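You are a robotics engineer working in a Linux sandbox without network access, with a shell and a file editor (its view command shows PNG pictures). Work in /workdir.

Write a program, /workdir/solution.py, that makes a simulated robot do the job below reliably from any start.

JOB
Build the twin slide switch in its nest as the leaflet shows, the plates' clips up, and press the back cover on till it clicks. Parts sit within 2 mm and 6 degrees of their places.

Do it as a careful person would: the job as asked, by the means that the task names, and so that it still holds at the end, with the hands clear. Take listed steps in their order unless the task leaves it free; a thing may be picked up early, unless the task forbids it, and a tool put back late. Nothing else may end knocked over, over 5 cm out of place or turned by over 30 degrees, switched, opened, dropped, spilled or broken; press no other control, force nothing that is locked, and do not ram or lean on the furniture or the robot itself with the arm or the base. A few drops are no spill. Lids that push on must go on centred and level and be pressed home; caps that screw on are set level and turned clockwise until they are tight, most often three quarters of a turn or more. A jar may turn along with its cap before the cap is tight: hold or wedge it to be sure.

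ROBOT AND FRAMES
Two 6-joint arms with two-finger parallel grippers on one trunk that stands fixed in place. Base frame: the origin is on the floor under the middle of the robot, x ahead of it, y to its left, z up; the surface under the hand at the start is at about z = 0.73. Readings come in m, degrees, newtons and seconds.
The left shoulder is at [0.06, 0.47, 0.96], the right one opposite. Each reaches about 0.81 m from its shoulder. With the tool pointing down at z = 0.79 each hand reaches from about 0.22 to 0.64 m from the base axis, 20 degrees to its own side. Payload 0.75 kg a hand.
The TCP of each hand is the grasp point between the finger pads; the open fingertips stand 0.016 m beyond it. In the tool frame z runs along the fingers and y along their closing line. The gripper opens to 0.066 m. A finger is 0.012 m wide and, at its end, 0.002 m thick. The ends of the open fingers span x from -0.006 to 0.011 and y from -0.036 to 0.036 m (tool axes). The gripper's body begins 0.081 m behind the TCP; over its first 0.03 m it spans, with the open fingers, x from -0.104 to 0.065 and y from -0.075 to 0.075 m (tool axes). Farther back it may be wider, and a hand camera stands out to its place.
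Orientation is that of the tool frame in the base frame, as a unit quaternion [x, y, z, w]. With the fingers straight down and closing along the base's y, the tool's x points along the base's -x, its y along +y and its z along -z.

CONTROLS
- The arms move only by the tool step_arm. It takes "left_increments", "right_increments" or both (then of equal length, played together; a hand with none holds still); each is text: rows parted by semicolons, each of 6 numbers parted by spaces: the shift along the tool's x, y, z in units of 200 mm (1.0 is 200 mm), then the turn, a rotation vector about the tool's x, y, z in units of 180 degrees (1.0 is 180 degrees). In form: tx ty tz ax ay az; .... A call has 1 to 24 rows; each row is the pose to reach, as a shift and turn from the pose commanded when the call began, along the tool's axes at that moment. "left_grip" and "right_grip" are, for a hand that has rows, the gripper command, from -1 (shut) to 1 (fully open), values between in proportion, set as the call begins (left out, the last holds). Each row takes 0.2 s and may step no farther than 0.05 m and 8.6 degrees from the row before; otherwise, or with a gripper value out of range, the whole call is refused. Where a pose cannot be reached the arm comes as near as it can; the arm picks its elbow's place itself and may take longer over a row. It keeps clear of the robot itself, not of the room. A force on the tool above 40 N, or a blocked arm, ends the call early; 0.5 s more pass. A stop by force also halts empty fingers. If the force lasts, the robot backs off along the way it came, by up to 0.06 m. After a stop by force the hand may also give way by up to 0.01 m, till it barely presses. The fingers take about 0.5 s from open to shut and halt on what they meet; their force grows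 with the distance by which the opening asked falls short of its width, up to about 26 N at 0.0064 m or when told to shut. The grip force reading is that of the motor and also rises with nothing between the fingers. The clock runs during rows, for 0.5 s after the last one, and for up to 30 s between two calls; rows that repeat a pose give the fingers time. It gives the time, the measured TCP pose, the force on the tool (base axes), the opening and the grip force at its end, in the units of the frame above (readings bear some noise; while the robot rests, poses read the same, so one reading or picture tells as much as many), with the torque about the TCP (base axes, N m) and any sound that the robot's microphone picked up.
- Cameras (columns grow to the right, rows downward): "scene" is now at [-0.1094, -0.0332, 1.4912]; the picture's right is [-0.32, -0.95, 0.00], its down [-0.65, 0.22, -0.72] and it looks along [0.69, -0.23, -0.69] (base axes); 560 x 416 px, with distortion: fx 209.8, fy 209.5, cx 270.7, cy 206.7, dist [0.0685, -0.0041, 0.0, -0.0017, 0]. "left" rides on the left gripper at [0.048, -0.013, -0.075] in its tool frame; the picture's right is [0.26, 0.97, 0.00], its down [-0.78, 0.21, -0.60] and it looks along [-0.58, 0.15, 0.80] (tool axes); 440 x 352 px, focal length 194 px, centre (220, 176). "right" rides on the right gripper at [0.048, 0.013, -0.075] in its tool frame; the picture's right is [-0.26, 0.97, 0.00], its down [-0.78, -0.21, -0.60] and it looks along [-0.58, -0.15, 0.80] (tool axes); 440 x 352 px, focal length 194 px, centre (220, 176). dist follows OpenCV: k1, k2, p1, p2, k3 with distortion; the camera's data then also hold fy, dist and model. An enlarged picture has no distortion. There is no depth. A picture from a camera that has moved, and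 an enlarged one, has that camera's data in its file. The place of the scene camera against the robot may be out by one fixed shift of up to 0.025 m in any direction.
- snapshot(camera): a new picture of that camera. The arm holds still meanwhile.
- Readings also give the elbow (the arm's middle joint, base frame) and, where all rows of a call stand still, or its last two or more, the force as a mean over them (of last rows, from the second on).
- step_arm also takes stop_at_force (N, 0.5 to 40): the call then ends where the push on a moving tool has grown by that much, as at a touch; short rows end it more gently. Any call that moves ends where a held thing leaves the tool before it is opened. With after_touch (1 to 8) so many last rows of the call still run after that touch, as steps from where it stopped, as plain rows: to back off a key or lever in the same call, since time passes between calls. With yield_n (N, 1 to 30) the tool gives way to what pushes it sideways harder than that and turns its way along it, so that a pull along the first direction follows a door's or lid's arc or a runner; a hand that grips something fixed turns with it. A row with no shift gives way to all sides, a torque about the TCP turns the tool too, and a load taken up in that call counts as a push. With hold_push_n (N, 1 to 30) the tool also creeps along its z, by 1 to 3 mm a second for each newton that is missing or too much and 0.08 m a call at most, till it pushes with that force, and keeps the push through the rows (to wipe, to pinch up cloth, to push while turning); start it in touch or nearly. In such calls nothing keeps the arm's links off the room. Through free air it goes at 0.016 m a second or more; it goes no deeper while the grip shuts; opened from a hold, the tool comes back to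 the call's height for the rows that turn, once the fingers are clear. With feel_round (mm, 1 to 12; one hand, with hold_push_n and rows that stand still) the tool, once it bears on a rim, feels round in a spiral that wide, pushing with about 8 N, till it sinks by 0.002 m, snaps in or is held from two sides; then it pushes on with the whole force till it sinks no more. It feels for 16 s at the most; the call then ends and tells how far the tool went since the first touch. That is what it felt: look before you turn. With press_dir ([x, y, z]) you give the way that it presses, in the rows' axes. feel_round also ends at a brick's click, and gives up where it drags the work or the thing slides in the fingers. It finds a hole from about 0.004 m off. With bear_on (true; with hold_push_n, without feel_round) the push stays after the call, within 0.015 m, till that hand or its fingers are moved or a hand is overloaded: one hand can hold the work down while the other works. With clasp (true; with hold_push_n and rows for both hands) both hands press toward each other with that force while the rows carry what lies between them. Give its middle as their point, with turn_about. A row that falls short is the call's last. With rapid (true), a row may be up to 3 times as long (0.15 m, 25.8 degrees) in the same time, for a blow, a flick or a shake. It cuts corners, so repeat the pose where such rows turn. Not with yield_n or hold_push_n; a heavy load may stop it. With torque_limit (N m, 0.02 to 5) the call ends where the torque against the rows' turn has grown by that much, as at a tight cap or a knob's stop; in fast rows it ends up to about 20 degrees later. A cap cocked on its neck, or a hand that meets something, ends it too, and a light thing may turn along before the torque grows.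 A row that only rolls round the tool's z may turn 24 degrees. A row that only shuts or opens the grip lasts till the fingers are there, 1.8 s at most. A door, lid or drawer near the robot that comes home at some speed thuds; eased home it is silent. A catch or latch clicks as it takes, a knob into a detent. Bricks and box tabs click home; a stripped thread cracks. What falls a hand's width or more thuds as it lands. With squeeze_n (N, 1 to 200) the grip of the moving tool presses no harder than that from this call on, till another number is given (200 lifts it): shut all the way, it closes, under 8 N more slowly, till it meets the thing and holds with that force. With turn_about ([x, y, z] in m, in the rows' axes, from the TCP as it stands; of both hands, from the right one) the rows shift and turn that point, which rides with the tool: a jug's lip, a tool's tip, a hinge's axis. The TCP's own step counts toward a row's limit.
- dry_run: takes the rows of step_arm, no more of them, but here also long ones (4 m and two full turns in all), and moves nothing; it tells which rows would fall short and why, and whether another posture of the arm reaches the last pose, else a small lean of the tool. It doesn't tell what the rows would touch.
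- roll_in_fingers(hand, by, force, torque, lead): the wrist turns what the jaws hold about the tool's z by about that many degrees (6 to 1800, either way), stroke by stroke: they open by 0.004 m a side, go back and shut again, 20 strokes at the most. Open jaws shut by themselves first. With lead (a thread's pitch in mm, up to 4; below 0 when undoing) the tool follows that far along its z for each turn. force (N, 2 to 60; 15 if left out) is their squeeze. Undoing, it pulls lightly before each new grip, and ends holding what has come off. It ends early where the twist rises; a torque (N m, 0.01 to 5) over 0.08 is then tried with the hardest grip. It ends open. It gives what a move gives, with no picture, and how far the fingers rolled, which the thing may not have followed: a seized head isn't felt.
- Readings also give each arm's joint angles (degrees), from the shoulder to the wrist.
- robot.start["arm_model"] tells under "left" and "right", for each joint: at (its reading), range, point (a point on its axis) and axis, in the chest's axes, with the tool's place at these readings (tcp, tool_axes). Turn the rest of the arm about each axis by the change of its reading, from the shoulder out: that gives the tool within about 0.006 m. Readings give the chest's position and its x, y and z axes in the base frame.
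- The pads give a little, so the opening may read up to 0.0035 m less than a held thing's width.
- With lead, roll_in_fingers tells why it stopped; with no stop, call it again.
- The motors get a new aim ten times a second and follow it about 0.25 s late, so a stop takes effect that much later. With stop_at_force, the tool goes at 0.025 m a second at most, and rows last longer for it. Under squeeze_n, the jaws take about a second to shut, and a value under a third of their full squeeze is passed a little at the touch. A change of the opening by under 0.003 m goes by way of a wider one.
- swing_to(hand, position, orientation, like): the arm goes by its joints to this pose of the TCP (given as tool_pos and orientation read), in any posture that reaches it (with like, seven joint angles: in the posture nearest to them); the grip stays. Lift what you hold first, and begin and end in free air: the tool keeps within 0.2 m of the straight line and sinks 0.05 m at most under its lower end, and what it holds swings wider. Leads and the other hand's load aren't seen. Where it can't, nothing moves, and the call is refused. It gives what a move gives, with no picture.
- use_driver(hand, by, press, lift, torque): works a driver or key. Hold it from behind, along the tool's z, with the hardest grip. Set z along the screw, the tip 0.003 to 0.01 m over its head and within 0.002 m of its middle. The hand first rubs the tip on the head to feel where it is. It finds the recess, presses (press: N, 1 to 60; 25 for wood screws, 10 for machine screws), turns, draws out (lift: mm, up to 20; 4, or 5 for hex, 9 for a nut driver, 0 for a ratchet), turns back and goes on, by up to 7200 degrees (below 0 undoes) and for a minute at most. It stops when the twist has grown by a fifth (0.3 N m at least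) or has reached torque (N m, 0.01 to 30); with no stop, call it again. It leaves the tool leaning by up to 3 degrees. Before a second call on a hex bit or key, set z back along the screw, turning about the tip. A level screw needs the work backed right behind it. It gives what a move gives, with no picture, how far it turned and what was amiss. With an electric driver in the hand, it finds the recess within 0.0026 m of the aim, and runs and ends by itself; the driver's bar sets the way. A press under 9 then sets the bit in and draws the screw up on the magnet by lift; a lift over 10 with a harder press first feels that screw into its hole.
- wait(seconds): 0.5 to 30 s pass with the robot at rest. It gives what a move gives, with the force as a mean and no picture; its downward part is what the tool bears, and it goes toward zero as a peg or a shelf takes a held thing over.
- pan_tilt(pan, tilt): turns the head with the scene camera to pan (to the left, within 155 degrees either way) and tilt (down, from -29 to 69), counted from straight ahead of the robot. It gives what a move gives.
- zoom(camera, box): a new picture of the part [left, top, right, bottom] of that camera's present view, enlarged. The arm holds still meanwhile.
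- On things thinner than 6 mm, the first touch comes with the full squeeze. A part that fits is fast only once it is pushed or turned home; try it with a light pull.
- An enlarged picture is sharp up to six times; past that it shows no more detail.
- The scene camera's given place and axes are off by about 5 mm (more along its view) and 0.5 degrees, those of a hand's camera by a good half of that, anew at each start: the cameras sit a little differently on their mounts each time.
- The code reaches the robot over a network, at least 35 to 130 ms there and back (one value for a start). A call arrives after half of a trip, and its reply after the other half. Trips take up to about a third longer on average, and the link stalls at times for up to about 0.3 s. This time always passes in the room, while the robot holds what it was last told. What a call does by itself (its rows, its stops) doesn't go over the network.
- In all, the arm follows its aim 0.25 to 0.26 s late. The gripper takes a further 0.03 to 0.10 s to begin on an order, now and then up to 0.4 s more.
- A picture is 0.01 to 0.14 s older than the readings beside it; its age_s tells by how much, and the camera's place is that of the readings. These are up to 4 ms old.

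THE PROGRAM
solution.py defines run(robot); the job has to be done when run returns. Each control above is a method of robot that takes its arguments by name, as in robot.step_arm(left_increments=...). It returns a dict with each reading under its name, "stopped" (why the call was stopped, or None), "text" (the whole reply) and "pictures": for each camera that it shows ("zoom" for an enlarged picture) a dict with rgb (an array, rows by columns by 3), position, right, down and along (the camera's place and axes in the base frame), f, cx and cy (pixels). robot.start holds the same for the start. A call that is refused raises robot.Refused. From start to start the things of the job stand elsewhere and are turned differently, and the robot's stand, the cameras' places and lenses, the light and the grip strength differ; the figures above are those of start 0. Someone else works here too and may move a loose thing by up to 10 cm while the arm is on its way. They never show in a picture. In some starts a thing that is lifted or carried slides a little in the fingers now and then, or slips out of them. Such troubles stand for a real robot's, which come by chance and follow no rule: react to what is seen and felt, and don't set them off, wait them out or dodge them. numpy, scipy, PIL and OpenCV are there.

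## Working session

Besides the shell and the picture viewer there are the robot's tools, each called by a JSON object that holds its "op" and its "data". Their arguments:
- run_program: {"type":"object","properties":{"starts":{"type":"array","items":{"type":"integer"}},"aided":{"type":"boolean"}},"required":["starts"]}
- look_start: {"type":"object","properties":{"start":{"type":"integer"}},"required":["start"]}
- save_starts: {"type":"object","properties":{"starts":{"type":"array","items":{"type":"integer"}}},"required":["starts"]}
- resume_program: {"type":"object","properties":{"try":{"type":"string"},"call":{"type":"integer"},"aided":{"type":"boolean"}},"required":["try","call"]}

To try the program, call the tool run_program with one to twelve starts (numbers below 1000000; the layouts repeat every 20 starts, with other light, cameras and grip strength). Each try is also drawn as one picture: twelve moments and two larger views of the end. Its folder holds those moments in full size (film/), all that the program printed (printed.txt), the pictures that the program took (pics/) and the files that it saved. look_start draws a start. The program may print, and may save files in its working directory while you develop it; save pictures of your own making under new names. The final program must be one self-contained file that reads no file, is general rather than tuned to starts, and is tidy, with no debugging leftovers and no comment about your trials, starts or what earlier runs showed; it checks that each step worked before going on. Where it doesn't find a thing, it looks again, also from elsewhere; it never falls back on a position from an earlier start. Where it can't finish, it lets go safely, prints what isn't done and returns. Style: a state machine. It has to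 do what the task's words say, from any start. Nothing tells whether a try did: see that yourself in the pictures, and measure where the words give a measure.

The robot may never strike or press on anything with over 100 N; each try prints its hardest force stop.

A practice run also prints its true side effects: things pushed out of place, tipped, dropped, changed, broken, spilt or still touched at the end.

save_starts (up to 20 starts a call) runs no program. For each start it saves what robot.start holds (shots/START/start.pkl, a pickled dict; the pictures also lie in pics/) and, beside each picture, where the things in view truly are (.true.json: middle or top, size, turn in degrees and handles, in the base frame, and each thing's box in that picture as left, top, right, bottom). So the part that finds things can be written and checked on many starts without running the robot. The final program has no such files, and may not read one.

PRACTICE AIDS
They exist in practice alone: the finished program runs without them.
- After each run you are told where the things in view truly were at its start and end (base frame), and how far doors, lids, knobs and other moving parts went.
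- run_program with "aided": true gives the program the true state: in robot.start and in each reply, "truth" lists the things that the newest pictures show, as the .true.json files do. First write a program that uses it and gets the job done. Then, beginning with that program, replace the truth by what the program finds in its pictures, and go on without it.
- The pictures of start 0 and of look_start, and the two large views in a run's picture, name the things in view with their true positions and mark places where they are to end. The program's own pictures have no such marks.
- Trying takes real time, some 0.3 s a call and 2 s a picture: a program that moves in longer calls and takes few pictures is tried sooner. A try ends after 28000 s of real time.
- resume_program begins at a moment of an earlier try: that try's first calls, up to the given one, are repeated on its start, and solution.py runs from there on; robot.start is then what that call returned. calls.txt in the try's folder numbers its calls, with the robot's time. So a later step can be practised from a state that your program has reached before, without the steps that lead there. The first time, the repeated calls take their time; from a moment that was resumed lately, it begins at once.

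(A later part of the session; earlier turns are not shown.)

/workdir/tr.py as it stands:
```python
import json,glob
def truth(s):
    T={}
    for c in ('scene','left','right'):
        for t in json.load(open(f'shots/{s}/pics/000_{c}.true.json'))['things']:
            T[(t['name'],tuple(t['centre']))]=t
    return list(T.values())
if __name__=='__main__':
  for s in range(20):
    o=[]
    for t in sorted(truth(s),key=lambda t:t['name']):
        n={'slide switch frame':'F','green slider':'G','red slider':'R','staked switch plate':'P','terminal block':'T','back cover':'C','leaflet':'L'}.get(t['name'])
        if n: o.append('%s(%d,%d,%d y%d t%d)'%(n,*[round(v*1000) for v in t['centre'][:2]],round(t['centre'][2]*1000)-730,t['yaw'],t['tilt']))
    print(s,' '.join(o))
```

```bash
cd /workdir && ls -la && ls src && cat src/p1_base.py && cat src/p2_shapes.py
```

```text
total 128
drwxr-xr-x  7 agent agent 4096 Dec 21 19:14 .
drwxr-xr-x 22 root  root  4096 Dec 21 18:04 ..
-rw-r--r--  1 agent agent  884 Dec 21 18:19 an1.py
-rw-r--r--  1 agent agent 1921 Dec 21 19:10 an10.py
-rw-r--r--  1 agent agent 1989 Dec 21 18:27 an2.py
-rw-r--r--  1 agent agent  892 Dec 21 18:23 an3.py
-rw-r--r--  1 agent agent 1378 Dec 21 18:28 an4.py
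-rw-r--r--  1 agent agent 1060 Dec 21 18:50 an5.py
-rw-r--r--  1 agent agent 1458 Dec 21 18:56 an6.py
-rw-r--r--  1 agent agent  526 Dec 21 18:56 an7.py
-rw-r--r--  1 agent agent  659 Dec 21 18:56 an8.py
-rw-r--r--  1 agent agent  554 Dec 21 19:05 an9.py
-rw-r--r--  1 agent agent 1140 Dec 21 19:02 body.py
-rw-r--r--  1 agent agent 1768 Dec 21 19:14 d2.py
-rw-r--r--  1 agent agent 4067 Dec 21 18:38 dev.py
-rw-r--r--  1 agent agent 3686 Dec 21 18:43 fit1.py
-rw-r--r--  1 agent agent 5120 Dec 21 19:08 fit2.py
-rw-r--r--  1 agent agent 4061 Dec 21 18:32 k2.py
-rw-r--r--  1 agent agent 2014 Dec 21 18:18 kin.py
-rw-r--r--  1 agent agent 2285 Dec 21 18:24 lib0.py
-rw-r--r--  1 agent agent  756 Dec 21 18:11 mont.py
drwxr-xr-x  2 agent agent 4096 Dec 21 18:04 pics
drwxr-xr-x 30 agent agent 4096 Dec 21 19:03 runs
drwxr-xr-x 22 agent agent 4096 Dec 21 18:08 shots
-rw-r--r--  1 agent agent 5201 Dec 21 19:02 solution.py
drwxr-xr-x  2 agent agent 4096 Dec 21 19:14 src
drwxr-xr-x  3 agent agent 4096 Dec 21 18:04 start0
-rw-r--r--  1 agent agent  680 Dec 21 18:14 tr.py
-rw-r--r--  1 agent agent 3828 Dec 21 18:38 vis.py
p1_base.py
p2_shapes.py
p3_vision.py
"""Builds the twin slide switch in its nest: frame, sliders, plates, terminal blocks, cover.

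The scene camera maps the bench. The hand cameras measure every part, its place in the fingers
and its seat by fitting edge models. A state machine (class Job) picks, seats and checks the parts.
"""
from collections import namedtuple
from itertools import product

import cv2
import numpy as np
from scipy.spatial.transform import Rotation

MM = 1e-3
DEG = np.pi / 180
BENCH = 0.73
X, Y, Z = np.eye(3)


# ---------------------------------------------------------------- poses (4 x 4 matrices)

def shift(x, y=None, z=None):
    T = np.eye(4)
    T[:3, 3] = x if y is None else (x, y, z)
    return T


def turn(vector, about=(0, 0, 0)):
    """The rotation by a rotation vector about a point."""
    T = np.eye(4)
    T[:3, :3] = cv2.Rodrigues(np.asarray(vector, float))[0]
    T[:3, 3] = about - T[:3, :3] @ about
    return T


def inverse(T):
    U = np.eye(4)
    U[:3, :3] = T[:3, :3].T
    U[:3, 3] = -T[:3, 3] @ T[:3, :3]
    return U


def apply(T, points):
    return np.asarray(points, float) @ T[:3, :3].T + T[:3, 3]


def rotvec(T):
    return Rotation.from_matrix(T[:3, :3]).as_rotvec()


def norm(v):
    return np.linalg.norm(v, axis=-1)


def angle(A, B):
    return np.arccos(np.clip((np.sum(A[:3, :3] * B[:3, :3]) - 1) / 2, -1, 1))


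def blend(A, B, share):
    """The pose that lies the given share of the way from A to B."""
    T = A @ turn(share * rotvec(inverse(A) @ B))
    T[:3, 3] += share * (B[:3, 3] - A[:3, 3])
    return T


def ramp(value, middle, width):
    return np.clip((value - middle) / width + 0.5, 0, 1)


HALF_TURN = turn(np.pi * Z)


# ---------------------------------------------------------------- shapes of the things

class Shape:
    """A union of boxes (x0, x1, y0, y1, z0, z1, edge radius; mm) with points along its edges."""

    def __init__(self, boxes, spacing=1.5):
        boxes = np.array(boxes, float) * MM
        self.low, self.high = boxes[:, 0:6:2], boxes[:, 1:6:2]
        self.centre = (self.low.min(0) + self.high.max(0)) / 2
        self.radius = norm(self.high.max(0) - self.centre)
        self.corners = np.array([list(product(*zip(a, b))) for a, b in zip(self.low, self.high)])
        rows = []
        for low, high, radius in zip(self.low, self.high, boxes[:, 6]):
            for k, i, j in product(range(3), (-1, 1), (-1, 1)):
                along, u, v = np.roll(np.eye(3), -k, 0) * [[1], [i], [j]]
                count = int((high - low)[k] / (spacing * MM))
                for t in (np.arange(count) + 0.5) / max(count, 1) if count > 1 else ():
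                    point = (low + high) / 2 + (high - low) / 2 * (u + v + along * (2 * t - 1))
                    rows.append(np.r_[point, along, u, v, radius])
        rows = np.array(rows)
        point, u, v = rows[:, 0:3], rows[:, 6:9], rows[:, 9:12]
        across, beside_u, beside_v = (self.distance(point + 0.06 * MM * d) < 0 for d in (u + v, u - v, v - u))
        convex = ~(across | beside_u | beside_v)
        keep = convex | (across.astype(int) + beside_u + beside_v == 2)
        outward = np.where((across & beside_u)[:, None], -u, u) + np.where((across & beside_v)[:, None], -v, v)
        self.point, self.along, self.u, self.v = point[keep], rows[keep, 3:6], u[keep], v[keep]
        self.outward, self.convex, self.rounding = outward[keep], convex[keep], (rows[:, 12] * convex)[keep]

    def distance(self, points):
        """How far points lie outside the shape; negative inside."""
        gap = np.maximum(self.low - points[:, None], points[:, None] - self.high)
        return (norm(np.maximum(gap, 0)) + np.minimum(gap.max(2), 0)).min(1)

    def hides(self, points, eye, grow=0.0):
        """Which of the points the shape hides from an eye."""
        ray = (eye - points + 1e-12)[:, None]
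        a, b = (self.low - grow - points[:, None]) / ray, (self.high + grow - points[:, None]) / ray
        enter, leave = np.minimum(a, b).max(2), np.maximum(a, b).min(2)
        return ((leave > np.maximum(enter, 0)) & (enter < 1)).any(1)

    def edges(self, eye, every=1):
        """Points of the edges that an eye sees, their directions and how well they tend to show."""
        k = np.arange(0, len(self.point), every)
        k = k[~self.hides(self.point[k] + 0.05 * MM * self.outward[k], eye)]
        u, v, rounding = self.u[k], self.v[k], self.rounding[k]
        a, b = (np.sum((eye - self.point[k]) * side, 1) for side in (u, v))
        outline = (a * b < 0) & self.convex[k]
        normal = np.where(outline[:, None], u * np.abs(b)[:, None] + v * np.abs(a)[:, None], u + v)
        points = self.point[k] + rounding[:, None] * (normal / norm(normal)[:, None] - u - v)
        return points, self.along[k], np.where(outline, 1.0, np.where(rounding > 0, 0.15, 0.5))


class Fingers(Shape):
    """The two wedge fingers in the tool frame, at a given opening."""
    TIP = np.array([3.1, 0, 16]) * MM
    HALF_WIDTH = 4.9 * MM

    def __init__(self, gap, length=40 * MM):
        def section(side, back):
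            x0, x1 = -1.8 * MM - 0.367 * back, 8 * MM + 0.198 * back
            y0, y1 = side * (gap / 2 + 0.10 * back), side * (gap / 2 + 1.5 * MM + 0.45 * back)
            return np.array([(x, y, self.TIP[2] - back) for x, y in ((x0, y0), (x1, y0), (x1, y1), (x0, y1))])

        self.centre, self.faces, rows = self.TIP, [], []
        self.corners = np.array([np.r_[section(side, 0), section(side, 70 * MM)] for side in (-1, 1)])
        for side in (-1, 1):
            tip, root = section(side, 0), section(side, length)
            normals = side * np.cross(root - tip, np.roll(tip, -1, 0) - tip)
            normals = np.r_[normals / norm(normals)[:, None], [Z]]
            self.faces.append((normals, np.sum(normals * tip[[0, 1, 2, 3, 0]], 1)))
            for k in range(4):
                for end, other, count in ((root[k], normals[k - 1], 24), (tip[(k + 1) % 4], Z, 2 if k % 2 else 8)):
                    way = end - tip[k]
                    rows += [np.r_[tip[k] + way * (n + 0.5) / count, way / norm(way), normals[k], other]
                             for n in range(count)]
        self.point, self.along, self.u, self.v = np.split(np.array(rows), 4, axis=1)
        self.outward, self.rounding = self.u + self.v, np.full(len(rows), 1e-6)
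        self.convex = self.rounding > 0

    def hides(self, points, eye, grow=0.0):
        hidden = np.zeros(len(points), bool)
        for normals, offsets in self.faces:
            slope = (eye - points) @ normals.T + 1e-12
            t = (offsets + grow - points @ normals.T) / slope
            hidden |= np.where(slope > 0, t, 1).min(1) > np.where(slope < 0, t, 0).max(1)
        return hidden


def slab(x, y, z0, z1, radius=0.0, at=(0, 0)):
    return [(at[0] - x, at[0] + x, at[1] - y, at[1] + y, z0, z1, radius)]


def holed(x, y, z0, z1, hole_x, hole_y, hole_at):
    """A slab with rectangular holes in a row along y."""
    limits = [-y] + [c + side * hole_y for c in hole_at for side in (-1, 1)] + [y]
    return ([(-x, -hole_x, -y, y, z0, z1, 0), (hole_x, x, -y, y, z0, z1, 0)]
            + [(-hole_x, hole_x, a, b, z0, z1, 0) for a, b in zip(limits[::2], limits[1::2])])


def frame_boxes():
    boxes = holed(29.3, 31.7, 0, 3.65, 9, 5.35, (-18.05, 18.05))
    for side in (-1, 1):
        boxes += slab(1.4, 29.3, 3.65, 20.6, 0.8, (25.6 * side, 0))
        for y in (-28.1, -7.95, 7.95, 28.1):
            boxes += slab(5.95, 1.2, 3.65, 20.6, 0.8, (18.25 * side, y))
    return boxes


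NEST = Shape(slab(49.3, 41.6, 0, 3.4) + holed(49.3, 41.6, 3.4, 15.73, 15.05, 25.7, (0,))
             + holed(49.3, 41.6, 15.73, 18.6, 29.8, 31.95, (0,)), 2.0)
RACK = Shape(slab(28.8, 47.7, 0, 6) + slab(15.3, 4, 6, 14, 0, (0, -24)) + slab(15.3, 4, 6, 14, 0, (0, 24)), 2.0)
FRAME = Shape(frame_boxes(), 2.0)
SLIDER = Shape(slab(4.9, 4.7, 0, 14, 0.6) + slab(21, 8.4, 14, 21.3, 0.5)
               + slab(1, 8.4, 21.3, 24.3, 0.8, (-20, 0)) + slab(1, 8.4, 21.3, 24.3, 0.8, (20, 0)))
PLATE = Shape(slab(18.6, 8.45, 0, 4.8, 0.8), 1.0)
TERMINAL = Shape(slab(23.4, 8.4, 0, 8.4, 0.2) + sum((slab(2.35, 0.65, 8.4, 18, 0.2, (x, 0)) for x in (-12, 0, 12)), []))
COVER = Shape(holed(29.3, 31.7, 22.5, 25, 16.6, 2.8, (-18.1, 18.1)) + holed(29.3, 31.7, 0, 22.5, 27.3, 29.6, (0,)), 2.0)
```

```bash
cd /workdir && cat src/p3_vision.py && cat d2.py
```

```text
# ---------------------------------------------------------------- seeing

Sighting = namedtuple('Sighting', 'pose quality seen')


class Picture:
    """An undistorted picture and the pose of its camera."""

    def __init__(self, data, correction=np.eye(4)):
        self.rgb = np.asarray(data['rgb'])[..., :3].astype(np.float32)
        self.size = np.array(self.rgb.shape[1::-1])
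        self.focal, self.middle = data['f'], np.array([data['cx'], data['cy']]) - 0.5
        self.given = shift(data['position'])
        axes = np.array([data['right'], data['down'], data['along']]).T
        self.given[:3, :3] = Rotation.from_matrix(axes).as_matrix()
        self.pose = self.given @ correction
        self.smooth = cv2.GaussianBlur(self.rgb, (0, 0), 0.8)
        self.maps = None

    @property
    def eye(self):
        return self.pose[:3, 3]

    def pixels(self, points):
        local = apply(inverse(self.pose), points)
        return self.middle + self.focal * local[..., :2] / np.maximum(local[..., 2:], 0.005)

    def scale(self, point):
        """The size of a pixel at a point."""
        return (point - self.eye) @ self.pose[:3, 2] / self.focal

    def rays(self, pixels):
        flat = (pixels - self.middle) / self.focal
        return np.concatenate([flat, np.ones_like(flat[..., :1])], -1) @ self.pose[:3, :3].T

    def ground(self, pixels, height):
        rays = self.rays(pixels)
        return self.eye + rays * (height - self.eye[2]) / rays[..., 2:]

    def shows(self, pixels, border=3):
        return np.all((pixels > border) & (pixels < self.size - 1 - border), -1)

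    def silhouette(self, things, grow=0):
        """A mask of the (shape, pose) pairs, grown by some pixels."""
        mask = np.zeros(self.rgb.shape[:2], np.uint8)
        for shape, pose in things:
            for corners in self.pixels(apply(pose, shape.corners)):
                hull = cv2.convexHull(np.round(corners * 8).astype(np.int32))
                cv2.fillConvexPoly(mask, hull, 1, shift=3)
        return cv2.dilate(mask, np.ones((2 * int(grow) + 1,) * 2, np.uint8)) > 0

    def colour(self, name):
        """How much each pixel has the named colour, judged against the green mat around it."""
        if self.maps is None:
            logs = np.log(self.smooth + 8)
            tone = np.dstack([logs.mean(2), logs[..., 0] - logs[..., 1], logs[..., 2] - logs[..., 1]])
            greenish = (tone[..., 1] < -0.07) & (tone[..., 1] > -0.36) & (tone[..., 2] < -0.03)
            usual = np.median(tone[greenish], 0) if greenish.mean() > 0.02 else np.array([4.8, -0.17, -0.16])
            weight = (norm((tone - usual) * [0.12, 1, 1]) < 0.08).astype(np.float32)[..., None]
            sums = cv2.resize(np.dstack([tone * weight, weight]), None, fx=1 / 8, fy=1 / 8, interpolation=cv2.INTER_AREA)
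            sums = cv2.resize(cv2.GaussianBlur(sums, (0, 0), 5), tuple(self.size))
            light, a, b = np.moveaxis(tone - (sums[..., :3] + 0.02 * usual) / (sums[..., 3:] + 0.02), 2, 0)
            strength, hue = np.hypot(a - 0.16, b - 0.14), np.arctan2(b - 0.14, a - 0.16) / DEG
            greyness = 0.78 * a + 0.62 * b
            grey = ramp(greyness, 0.09, 0.08) * ramp(-strength, -0.22, 0.1)
            warm = ramp(strength, 0.2, 0.12) * ramp(hue, -85, 20) * ramp(-hue, -30, 20)
            maps = {'green': ramp(-greyness, 0.13, 0.1),
                    'red': warm * ramp(hue, -19, 10),
                    'brown': warm * ramp(-hue, 17, 10),
                    'dark': np.maximum(grey * ramp(-light, 0, 0.4), ramp(-light, 1.1, 0.4)),
                    'pale': grey * ramp(light, -0.6, 0.4),
                    'mat': ramp(-np.hypot(a, b), -0.11, 0.08) * ramp(light, -1.1, 0.3)}
            self.maps = {key: value.astype(np.float32) for key, value in maps.items()}
        return self.maps[name]


def sample(image, pixels):
    pixels = pixels.astype(np.float32)
    return cv2.remap(image, pixels[..., 0], pixels[..., 1], cv2.INTER_LINEAR, borderMode=cv2.BORDER_REPLICATE)


def edges_in_view(picture, shape, pose, others, every=1):
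    """The shape's edge points that the picture shows, and their share of those that it could show."""
    points, along, weight = shape.edges(apply(inverse(pose), picture.eye), every)
    world = apply(pose, points)
    keep = picture.shows(picture.pixels(world))
    for other, other_pose in others:
        back = inverse(other_pose)
        grow = 0.6 * MM if isinstance(other, Fingers) else 0.3 * MM
        keep &= ~other.hides(apply(back, world), apply(back, picture.eye), grow)
    return points[keep], along[keep], weight[keep], weight[keep].sum() / max(weight.sum(), 1e-9)


def edge_normals(picture, pose, points, along):
    pixels = picture.pixels(apply(pose, points))
    tangent = picture.pixels(apply(pose, points + 0.1 * MM * along)) - pixels
    return pixels, tangent[:, ::-1] * [-1, 1] / (norm(tangent)[:, None] + 1e-12)


def nearest_edges(picture, pixels, normals, reach):
    """For each pixel, the distance along its normal to a picture edge and that edge's contrast."""
    steps = np.arange(-np.ceil(reach) - 1, np.ceil(reach) + 1.5, 0.5)
    lines = pixels[:, None] + normals[:, None] * steps[:, None]
    tangent = (normals[:, ::-1] * [1, -1])[:, None]
    profile = sum(sample(picture.smooth, lines + side * tangent) for side in (-2, 0, 2)) / 3
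    slope = norm(profile[:, 2:] - profile[:, :-2]) / np.sqrt(profile[:, 1:-1].mean(2) / 100 + 0.1)
    peaks = (slope[:, 1:-1] >= slope[:, 2:]) & (slope[:, 1:-1] > slope[:, :-2])
    best = np.argmax(np.sqrt(slope[:, 1:-1]) * peaks * np.exp(-(steps[2:-2] / reach) ** 2), 1)
    row = np.arange(len(pixels))
    a, b, c = (slope[row, best + k] for k in range(3))
    return steps[best + 2] + np.clip(0.25 * (a - c) / np.minimum(a - 2 * b + c, -1e-6), -1, 1), b * peaks[row, best]


def fit(picture, shape, pose, spread, others=(), reach=2.5, prior=None, axes=np.eye(3)):
    """Draws a pose onto the picture's edges within reach (mm). The spread says how far the pose
    may lie from the prior: along the axes in mm, then about them in degrees."""
    prior = pose if prior is None else prior
    stiffness = 1 / (np.array(spread) * np.repeat([MM, DEG], 3)) ** 2
    scale = picture.scale(apply(pose, shape.centre))
    wide, tight = max(reach * MM / scale, 2.5), max(0.5 * MM / scale, 1.5)
    for span in np.geomspace(max(wide, tight), tight, 5):
        points, along, weight, seen = edges_in_view(picture, shape, pose, others)
        if len(points) < 12:
            return Sighting(pose, 0.0, 0.0)
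        pixels, normals = edge_normals(picture, pose, points, along)
        miss, contrast = nearest_edges(picture, pixels, normals, span)
        centre, world = apply(pose, shape.centre), apply(pose, points)
        push = np.c_[normals * picture.focal, -np.sum(normals * (pixels - picture.middle), 1)]
        push = push @ picture.pose[:3, :3].T / (picture.scale(world) * picture.focal)[:, None]
        rates = np.c_[push @ axes, np.cross(world - centre, push) @ axes]
        astray = np.r_[(centre - apply(prior, shape.centre)) @ axes, rotvec(pose @ inverse(prior)) @ axes]
        trust = weight * np.minimum(contrast / 12, 1) / (1 + (0.35 * MM / scale) ** 2)
        step = np.zeros(6)
        for width in (0.7, 0.4, 0.3):
            w = trust / (1 + ((miss - rates @ step) / (width * span)) ** 2) ** 2
            step = np.linalg.solve(rates.T @ (rates * w[:, None]) + np.diag(stiffness),
                                   rates.T @ (w * miss) - stiffness * astray)
        pose = shift(axes @ step[:3]) @ turn(axes @ step[3:], centre) @ pose
    found = ramp(contrast, 4, 4) * np.exp(-((miss - rates @ step) / (0.7 * tight)) ** 2)
    return Sighting(pose, np.sum(weight * found) / weight.sum(), seen)


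def colour_match(picture, shape, pose, colour, others):
    """How much more of the colour lies inside the shape's outline than just outside it."""
    pixel = picture.scale(apply(pose, shape.centre))
    free = ~picture.silhouette([thing for thing in others if isinstance(thing[0], Fingers)], 2)
    inside = picture.silhouette([(shape, pose)]) & free
    ring = picture.silhouette([(shape, pose)], max(3 * MM / pixel, 2)) & free & ~inside
    if not inside.any() or not ring.any():
        return 0.0
    return picture.colour(colour)[inside].mean() - picture.colour(colour)[ring].mean()


def match_templates(picture, shape, colour, poses, radius, others):
    """Slides each pose across the picture by up to the radius; gives (score, pose) for its best place."""
    centre = apply(poses[0], shape.centre)
    cell = max(0.9 * MM, picture.scale(centre))
    shrink, span = picture.scale(centre) / cell, int(radius / cell) + 1
    half = span + int(1.6 * shape.radius / cell) + 12
    origin = picture.pixels(centre) * shrink - half
    grid = (np.dstack(np.mgrid[:2 * half + 1, :2 * half + 1][::-1]) + origin) / shrink
    blocked = picture.silhouette([thing for thing in others if isinstance(thing[0], Fingers)], 2 / shrink)
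    free = picture.shows(grid, 1) & (sample(blocked.astype(np.float32), grid) < 0.5)
    patch = sample(cv2.GaussianBlur(picture.rgb, (0, 0), 0.7 / shrink), grid)
    dx, dy = (cv2.Sobel(np.sqrt(patch + 10), cv2.CV_32F, *order) / 8 for order in ((1, 0), (0, 1)))
    size = np.sqrt(np.sum(dx * dx + dy * dy, 2)) + 1e-6
    maps = []
    for heading in np.arange(12) * np.pi / 12:
        agree = (norm(dx * np.cos(heading) + dy * np.sin(heading)) / size) ** 8 * np.minimum(size / 0.4, 1)
        agree = cv2.dilate(np.where(free, agree, 0.3).astype(np.float32), np.ones((3, 3), np.uint8))
        maps.append(cv2.GaussianBlur(agree, (0, 0), 0.9))
    maps.append(np.where(free, sample(picture.colour(colour), grid), 0.35).astype(np.float32))
    windows = np.lib.stride_tricks.sliding_window_view(np.array(maps), (2 * span + 1,) * 2, (1, 2))
    probes = np.mgrid[-1:1:19j, -1:1:19j].reshape(2, -1).T * (shape.radius + 3 * MM) / picture.scale(centre)
    results = []
    for pose in poses:
        middle, back = apply(pose, shape.centre), inverse(pose)
        eye = apply(back, picture.eye)
        points, along, weight = shape.edges(eye, 1 + len(shape.point) // 170)
        pixels, normals = edge_normals(picture, pose, points, along)
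        layer = np.round(np.arctan2(normals[:, 1], normals[:, 0]) / np.pi * 12).astype(int) % 12
        spots = picture.pixels(middle) + probes
        far = apply(back, picture.eye + 3 * picture.rays(spots))
        inside = shape.hides(far, eye)
        ring = shape.hides(far, eye, 3.5 * MM) & ~inside
        pixels = np.r_[pixels, spots[inside], spots[ring]]
        layer = np.r_[layer, np.full(inside.sum() + ring.sum(), 12)]
        weight = np.r_[weight / weight.sum(), inside[inside] * 0.6 / inside.sum(), ring[ring] * -0.6 / ring.sum()]
        u, v = np.clip(np.round(pixels * shrink - origin).astype(int) - span, 0, 2 * (half - span)).T
        score = np.tensordot(weight.astype(np.float32), windows[layer, v, u], 1)
        best = np.array(np.unravel_index(score.argmax(), score.shape))[::-1] - span
        moved = picture.ground(picture.pixels(middle) + best / shrink, middle[2])
        results.append((score.max(), shift(moved - middle) @ pose))
    return results


def search(picture, shape, colour, poses, radius, spread, others=(), tries=5):
    """The best sighting of a shape that lies within the radius of one of the poses."""
    results = sorted(match_templates(picture, shape, colour, poses, radius, others), key=lambda r: -r[0])
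    best, tried = Sighting(poses[0], 0.0, 0.0), []
    for score, pose in results:
        if len(tried) == tries or score < 0.7 * results[0][0]:
            break
        if any(angle(pose, old) < 12 * DEG and norm(pose[:3, 3] - old[:3, 3]) < 5 * MM for old in tried):
            continue
        tried.append(pose)
        rough = fit(picture, shape, pose, spread, others, 3.5)
        found = fit(picture, shape, rough.pose, spread, others, 1.5, pose)
        quality = 0.65 * found.quality + 0.35 * colour_match(picture, shape, found.pose, colour, others)
        if quality * min(1, 0.3 + found.seen) > best.quality:
            best = Sighting(found.pose, quality * min(1, 0.3 + found.seen), found.seen)
    return best
import os
for _f in ('p1_base','p2_shapes','p3_vision','p4_arm','p5_plan','p6_job'):
    if os.path.exists(f'/workdir/src/{_f}.py'): exec(compile(open(f'/workdir/src/{_f}.py').read(),_f,'exec'))
import json,glob,pickle,time,sys
from PIL import Image
np.set_printoptions(precision=2, suppress=True, linewidth=200)
def raw(f):
    p=json.load(open(f[:-4]+'.json')); p['rgb']=np.array(Image.open(f).convert('RGB')); return p
def load(f): return Picture(raw(f))
def zooms(run): return sorted(glob.glob(f'/workdir/runs/{run}/pics/*zoom.png'))
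def draw(pic,items,scale=1.0,gain=1.3,text='',others=()):
    im=cv2.resize((255*(pic.rgb/255.)**(1/gain)).astype(np.uint8),None,fx=scale,fy=scale,interpolation=cv2.INTER_CUBIC)
    for k,(sh,T) in enumerate(items):
        P,E,w,_=edges_in_view(pic,sh,T,[o for j,o in enumerate(items) if j!=k]+list(others))
        for p,ww in zip(pic.pixels(apply(T,P)),w):
            cv2.circle(im,tuple((((p+.5)*scale-.5)*16).astype(int)),10,[(255,0,255),(255,255,0),(0,80,255)][k%3] if ww==1 else (0,255,255),-1,cv2.LINE_AA,4)
    cv2.putText(im,text,(3,14),0,.45,(0,0,0),3); cv2.putText(im,text,(3,14),0,.45,(255,255,255),1)
    return im
def sheet(ims,cols=3,out='/tmp/m.png'):
    h=max(i.shape[0] for i in ims); w=max(i.shape[1] for i in ims)
    M=np.zeros((h*((len(ims)+cols-1)//cols),w*cols,3),np.uint8)
    for k,i in enumerate(ims): M[k//cols*h:k//cols*h+i.shape[0],k%cols*w:k%cols*w+i.shape[1]]=i
    Image.fromarray(M).save(out)
def tint(pic):
    cols={'green':(0,255,0),'red':(255,0,0),'brown':(200,130,0),'dark':(0,0,255),'pale':(255,255,255),'mat':(0,70,40)}
    return np.clip(sum(pic.colour(k)[...,None]*np.array(c) for k,c in cols.items()),0,255).astype(np.uint8)
exec(open('/workdir/tr.py').read().split('if __name')[0])
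```

```bash
cd /workdir && cat k2.py && cat solution.py | head -150
```

```text
import numpy as np, pickle
from scipy.spatial.transform import Rotation as Rot
DOWN = np.diag([-1., 1., -1.])
def Rv(v): return Rot.from_rotvec(v).as_matrix()
def logR(R): return Rot.from_matrix(R).as_rotvec()
def rx(a): c,s=np.cos(a),np.sin(a); return np.array([[1,0,0],[0,c,-s],[0,s,c]])
def ry(a): c,s=np.cos(a),np.sin(a); return np.array([[c,0,s],[0,1,0],[-s,0,c]])
def rz(a): c,s=np.cos(a),np.sin(a); return np.array([[c,-s,0],[s,c,0],[0,0,1]])
D=np.pi/180
def SE(R=np.eye(3), p=(0,0,0)):
    T=np.eye(4); T[:3,:3]=R; T[:3,3]=p; return T
def inv(T): return SE(T[:3,:3].T, -T[:3,:3].T@T[:3,3])
def tf(T,P): return np.asarray(P,float)@T[:3,:3].T+T[:3,3]
class Kin:
    def __init__(s, start, h):
        m = start['arm_model'][h]; pt = np.array(m['point'])
        s.S = pt[1] + start['chest position']
        s.L = [np.linalg.norm(pt[3]-pt[1]), np.linalg.norm(pt[5]-pt[3]), np.linalg.norm(np.array(m['tcp'])-pt[5])]
        u = pt[3]-pt[1]; s.bend = np.arctan2(np.hypot(u[0],u[1]),u[2]) - m['at'][1]*D
        s.sign = np.array([1,1,1,1,1,1.]) if h=='right' else np.array([-1,1,1,-1,1,-1.])
    def fk(s,q):
        a,b = q[1]+s.bend, q[1]+q[2]
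        R = rz(q[0])@ry(b)@rz(q[3])@ry(q[4])@rz(q[5])
        w = rz(q[0])@[s.L[0]*np.sin(a)+s.L[1]*np.sin(b),0,s.L[0]*np.cos(a)+s.L[1]*np.cos(b)]
        return SE(R, s.S+w+s.L[2]*R[:,2])
    def ik(s,T):
        w = T[:3,3]-s.L[2]*T[:3,2]-s.S
        d = np.linalg.norm(w); c=(d*d-s.L[0]**2-s.L[1]**2)/(2*s.L[0]*s.L[1])
        if abs(c)>=1: return None
        e = np.arccos(c); q0=np.arctan2(w[1],w[0])
        a = np.arctan2(np.hypot(w[0],w[1]),w[2]) - np.arctan2(s.L[1]*np.sin(e), s.L[0]+s.L[1]*c)
        M = (rz(q0)@ry(a+e)).T@T[:3,:3]
        return np.array([q0,a-s.bend,e+s.bend,np.arctan2(M[1,2],M[0,2]),np.arccos(np.clip(M[2,2],-1,1)),np.arctan2(M[2,1],-M[2,0])])
    def read(s,r,h): return np.array(r[h+'_joint angles'])[[0,1,3,4,5,6]]*D*s.sign
def tool(r,h): return SE(Rot.from_quat(r[h+'_orientation']).as_matrix(), r[h+'_tool_pos'])
def rows_to(T0,Ts):
    out=[]
    for T in Ts:
        E=inv(T0)@T
        out.append(' '.join('%.7f'%v for v in np.r_[E[:3,3]/0.2, logR(E[:3,:3])/np.pi]))
    return '; '.join(out)
class Logged:
    def __init__(s, robot):
        s._r = robot; s.log = [('start', {}, {k:v for k,v in robot.start.items() if k!='pictures'})]; s.start = robot.start; s.Refused = robot.Refused
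    def __getattr__(s, name):
        def f(**kw):
            r = getattr(s._r, name)(**kw)
            s.log.append((name, kw, {k:v for k,v in r.items() if k!='pictures'}))
            return r
        return f
    def save(s): pickle.dump(s.log, open('log.pkl','wb'))
class Arm:
    def __init__(s,robot,h):
        s.robot=robot; s.h=h; s.K=Kin(robot.start,h); s.r=robot.start
        T=tool(s.r,h); T[2,3]+=0.01
        s.r=robot.swing_to(hand=h,position=list(T[:3,3]),orientation=list(Rot.from_matrix(T[:3,:3]).as_quat()))
        s.q=s.K.ik(T)
        p=robot.start['pictures'][h]
        s.cam=inv(tool(robot.start,h))@SE(np.stack([p['right'],p['down'],p['along']],1),p['position']); s.f=p['f']
    def play(s,qs,**kw):
        for i in range(0,len(qs),24):
            s.r=s.robot.step_arm(**{s.h+'_increments':rows_to(s.K.fk(s.q),[s.K.fk(q) for q in qs[i:i+24]])},**kw)
            s.q=qs[i:i+24][-1]
    def line(s,a,b):
        n=1
        while True:
            Ts=[s.K.fk(a+(b-a)*k/n) for k in range(n+1)]
            if all(np.linalg.norm(A[:3,3]-B[:3,3])<0.045 and np.linalg.norm(logR(A[:3,:3].T@B[:3,:3]))<8*D for A,B in zip(Ts,Ts[1:])): break
            n+=1
        return [a+(b-a)*k/n for k in range(1,n+1)]
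    def go(s,q,lift=0.,**kw):
        up=np.array([0,-lift,0,0,0,0])*D
        s.play(s.line(s.q,s.q+up)+s.line(s.q+up,q+up)+s.line(q+up,q) if lift else s.line(s.q,q),**kw)
    def zoom(s,P,half):
        c=tf(inv(tool(s.r,s.h)@s.cam),P); u=220+s.f*c[0]/c[2]; v=176+s.f*c[1]/c[2]
        w=max(half*s.f/c[2],37); h=w*0.8
        u=np.clip(u,w,440-w); v=np.clip(v,h,352-h)
        return s.robot.zoom(camera=s.h,box=[int(u-w),int(v-h),int(u+w),int(v+h)])
import numpy as np, pickle
from scipy.spatial.transform import Rotation as Rot
DOWN = np.diag([-1., 1., -1.])
def Rv(v): return Rot.from_rotvec(v).as_matrix()
def logR(R): return Rot.from_matrix(R).as_rotvec()
def rx(a): c,s=np.cos(a),np.sin(a); return np.array([[1,0,0],[0,c,-s],[0,s,c]])
def ry(a): c,s=np.cos(a),np.sin(a); return np.array([[c,0,s],[0,1,0],[-s,0,c]])
def rz(a): c,s=np.cos(a),np.sin(a); return np.array([[c,-s,0],[s,c,0],[0,0,1]])
D=np.pi/180
def SE(R=np.eye(3), p=(0,0,0)):
    T=np.eye(4); T[:3,:3]=R; T[:3,3]=p; return T
def inv(T): return SE(T[:3,:3].T, -T[:3,:3].T@T[:3,3])
def tf(T,P): return np.asarray(P,float)@T[:3,:3].T+T[:3,3]
class Kin:
    def __init__(s, start, h):
        m = start['arm_model'][h]; pt = np.array(m['point'])
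        s.S = pt[1] + start['chest position']
        s.L = [np.linalg.norm(pt[3]-pt[1]), np.linalg.norm(pt[5]-pt[3]), np.linalg.norm(np.array(m['tcp'])-pt[5])]
        u = pt[3]-pt[1]; s.bend = np.arctan2(np.hypot(u[0],u[1]),u[2]) - m['at'][1]*D
        s.sign = np.array([1,1,1,1,1,1.]) if h=='right' else np.array([-1,1,1,-1,1,-1.])
    def fk(s,q):
        a,b = q[1]+s.bend, q[1]+q[2]
        R = rz(q[0])@ry(b)@rz(q[3])@ry(q[4])@rz(q[5])
        w = rz(q[0])@[s.L[0]*np.sin(a)+s.L[1]*np.sin(b),0,s.L[0]*np.cos(a)+s.L[1]*np.cos(b)]
        return SE(R, s.S+w+s.L[2]*R[:,2])
    def ik(s,T):
        w = T[:3,3]-s.L[2]*T[:3,2]-s.S
        d = np.linalg.norm(w); c=(d*d-s.L[0]**2-s.L[1]**2)/(2*s.L[0]*s.L[1])
        if abs(c)>=1: return None
        e = np.arccos(c); q0=np.arctan2(w[1],w[0])
        a = np.arctan2(np.hypot(w[0],w[1]),w[2]) - np.arctan2(s.L[1]*np.sin(e), s.L[0]+s.L[1]*c)
        M = (rz(q0)@ry(a+e)).T@T[:3,:3]
        return np.array([q0,a-s.bend,e+s.bend,np.arctan2(M[1,2],M[0,2]),np.arccos(np.clip(M[2,2],-1,1)),np.arctan2(M[2,1],-M[2,0])])
    def read(s,r,h): return np.array(r[h+'_joint angles'])[[0,1,3,4,5,6]]*D*s.sign
def tool(r,h): return SE(Rot.from_quat(r[h+'_orientation']).as_matrix(), r[h+'_tool_pos'])
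def rows_to(T0,Ts):
    out=[]
    for T in Ts:
        E=inv(T0)@T
        out.append(' '.join('%.7f'%v for v in np.r_[E[:3,3]/0.2, logR(E[:3,:3])/np.pi]))
    return '; '.join(out)
class Logged:
    def __init__(s, robot):
        s._r = robot; s.log = [('start', {}, {k:v for k,v in robot.start.items() if k!='pictures'})]; s.start = robot.start; s.Refused = robot.Refused
    def __getattr__(s, name):
        def f(**kw):
            r = getattr(s._r, name)(**kw)
            s.log.append((name, kw, {k:v for k,v in r.items() if k!='pictures'}))
            return r
        return f
    def save(s): pickle.dump(s.log, open('log.pkl','wb'))
class Arm:
    def __init__(s,robot,h):
        s.robot=robot; s.h=h; s.K=Kin(robot.start,h); s.r=robot.start
        T=tool(s.r,h); T[2,3]+=0.01
        s.r=robot.swing_to(hand=h,position=list(T[:3,3]),orientation=list(Rot.from_matrix(T[:3,:3]).as_quat()))
        s.q=s.K.ik(T)
        p=robot.start['pictures'][h]
        s.cam=inv(tool(robot.start,h))@SE(np.stack([p['right'],p['down'],p['along']],1),p['position']); s.f=p['f']
    def play(s,qs,**kw):
        for i in range(0,len(qs),24):
            s.r=s.robot.step_arm(**{s.h+'_increments':rows_to(s.K.fk(s.q),[s.K.fk(q) for q in qs[i:i+24]])},**kw)
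            s.q=qs[i:i+24][-1]
    def line(s,a,b):
        n=1
        while True:
            Ts=[s.K.fk(a+(b-a)*k/n) for k in range(n+1)]
            if all(np.linalg.norm(A[:3,3]-B[:3,3])<0.045 and np.linalg.norm(logR(A[:3,:3].T@B[:3,:3]))<8*D for A,B in zip(Ts,Ts[1:])): break
            n+=1
        return [a+(b-a)*k/n for k in range(1,n+1)]
    def go(s,q,lift=0.,**kw):
        up=np.array([0,-lift,0,0,0,0])*D
        s.play(s.line(s.q,s.q+up)+s.line(s.q+up,q+up)+s.line(q+up,q) if lift else s.line(s.q,q),**kw)
    def zoom(s,P,half):
        c=tf(inv(tool(s.r,s.h)@s.cam),P); u=220+s.f*c[0]/c[2]; v=176+s.f*c[1]/c[2]
        w=max(half*s.f/c[2],37); h=w*0.8
        u=np.clip(u,w,440-w); v=np.clip(v,h,352-h)
        return s.robot.zoom(camera=s.h,box=[int(u-w),int(v-h),int(u+w),int(v+h)])
def run(robot):
    robot = Logged(robot)
    out=[]
    try: go(robot,out)
    finally: robot.save(); pickle.dump(out,open('out.pkl','wb'))
def go(robot,out):
    a=Arm(robot,'left'); b=Arm(robot,'right'); b.go(b.K.ik(SE(DOWN,[0.25,-0.42,1.0])))
    rng=np.random.default_rng(1)
    def swing(q):
        T=a.K.fk(q); l=list(q*a.K.sign/D); l.insert(2,0.)
        a.r=robot.swing_to(hand='left',position=list(T[:3,3]),orientation=list(Rot.from_matrix(T[:3,:3]).as_quat()),like=l); a.q=q
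    q0=a.K.ik(SE(rx(-22*D)@rz(90*D)@DOWN,[0.47,0.02,0.88])); a.go(q0)
    d0=np.array([.6,3.2,1.5,1.,1.,1.])*D
    for mode in (0,2):
        for k in range(14):
            q=q0+rng.uniform(-1,1,6)*D*(k>=6)
            d=d0*rng.uniform(1,1.3,6) if k>=6 else d0
            a.play([q,q-d/2,q-d])
            if mode==0: swing(q)
            else: a.play([q-d*f for f in (.7,.45,.25,.12,.05,0,0)])
            out.append((mode,k,q,a.K.ik(tool(a.r,a.h))))
    for j,st in ((0,.02),(4,.05),(1,.04)):
        for k in range(20):
            q=a.q.copy(); q[j]+=st*D; swing(q); out.append((10+j,k,q,a.K.ik(tool(a.r,a.h)),a.r['left_tool_pos'],a.r['time_s']))
```

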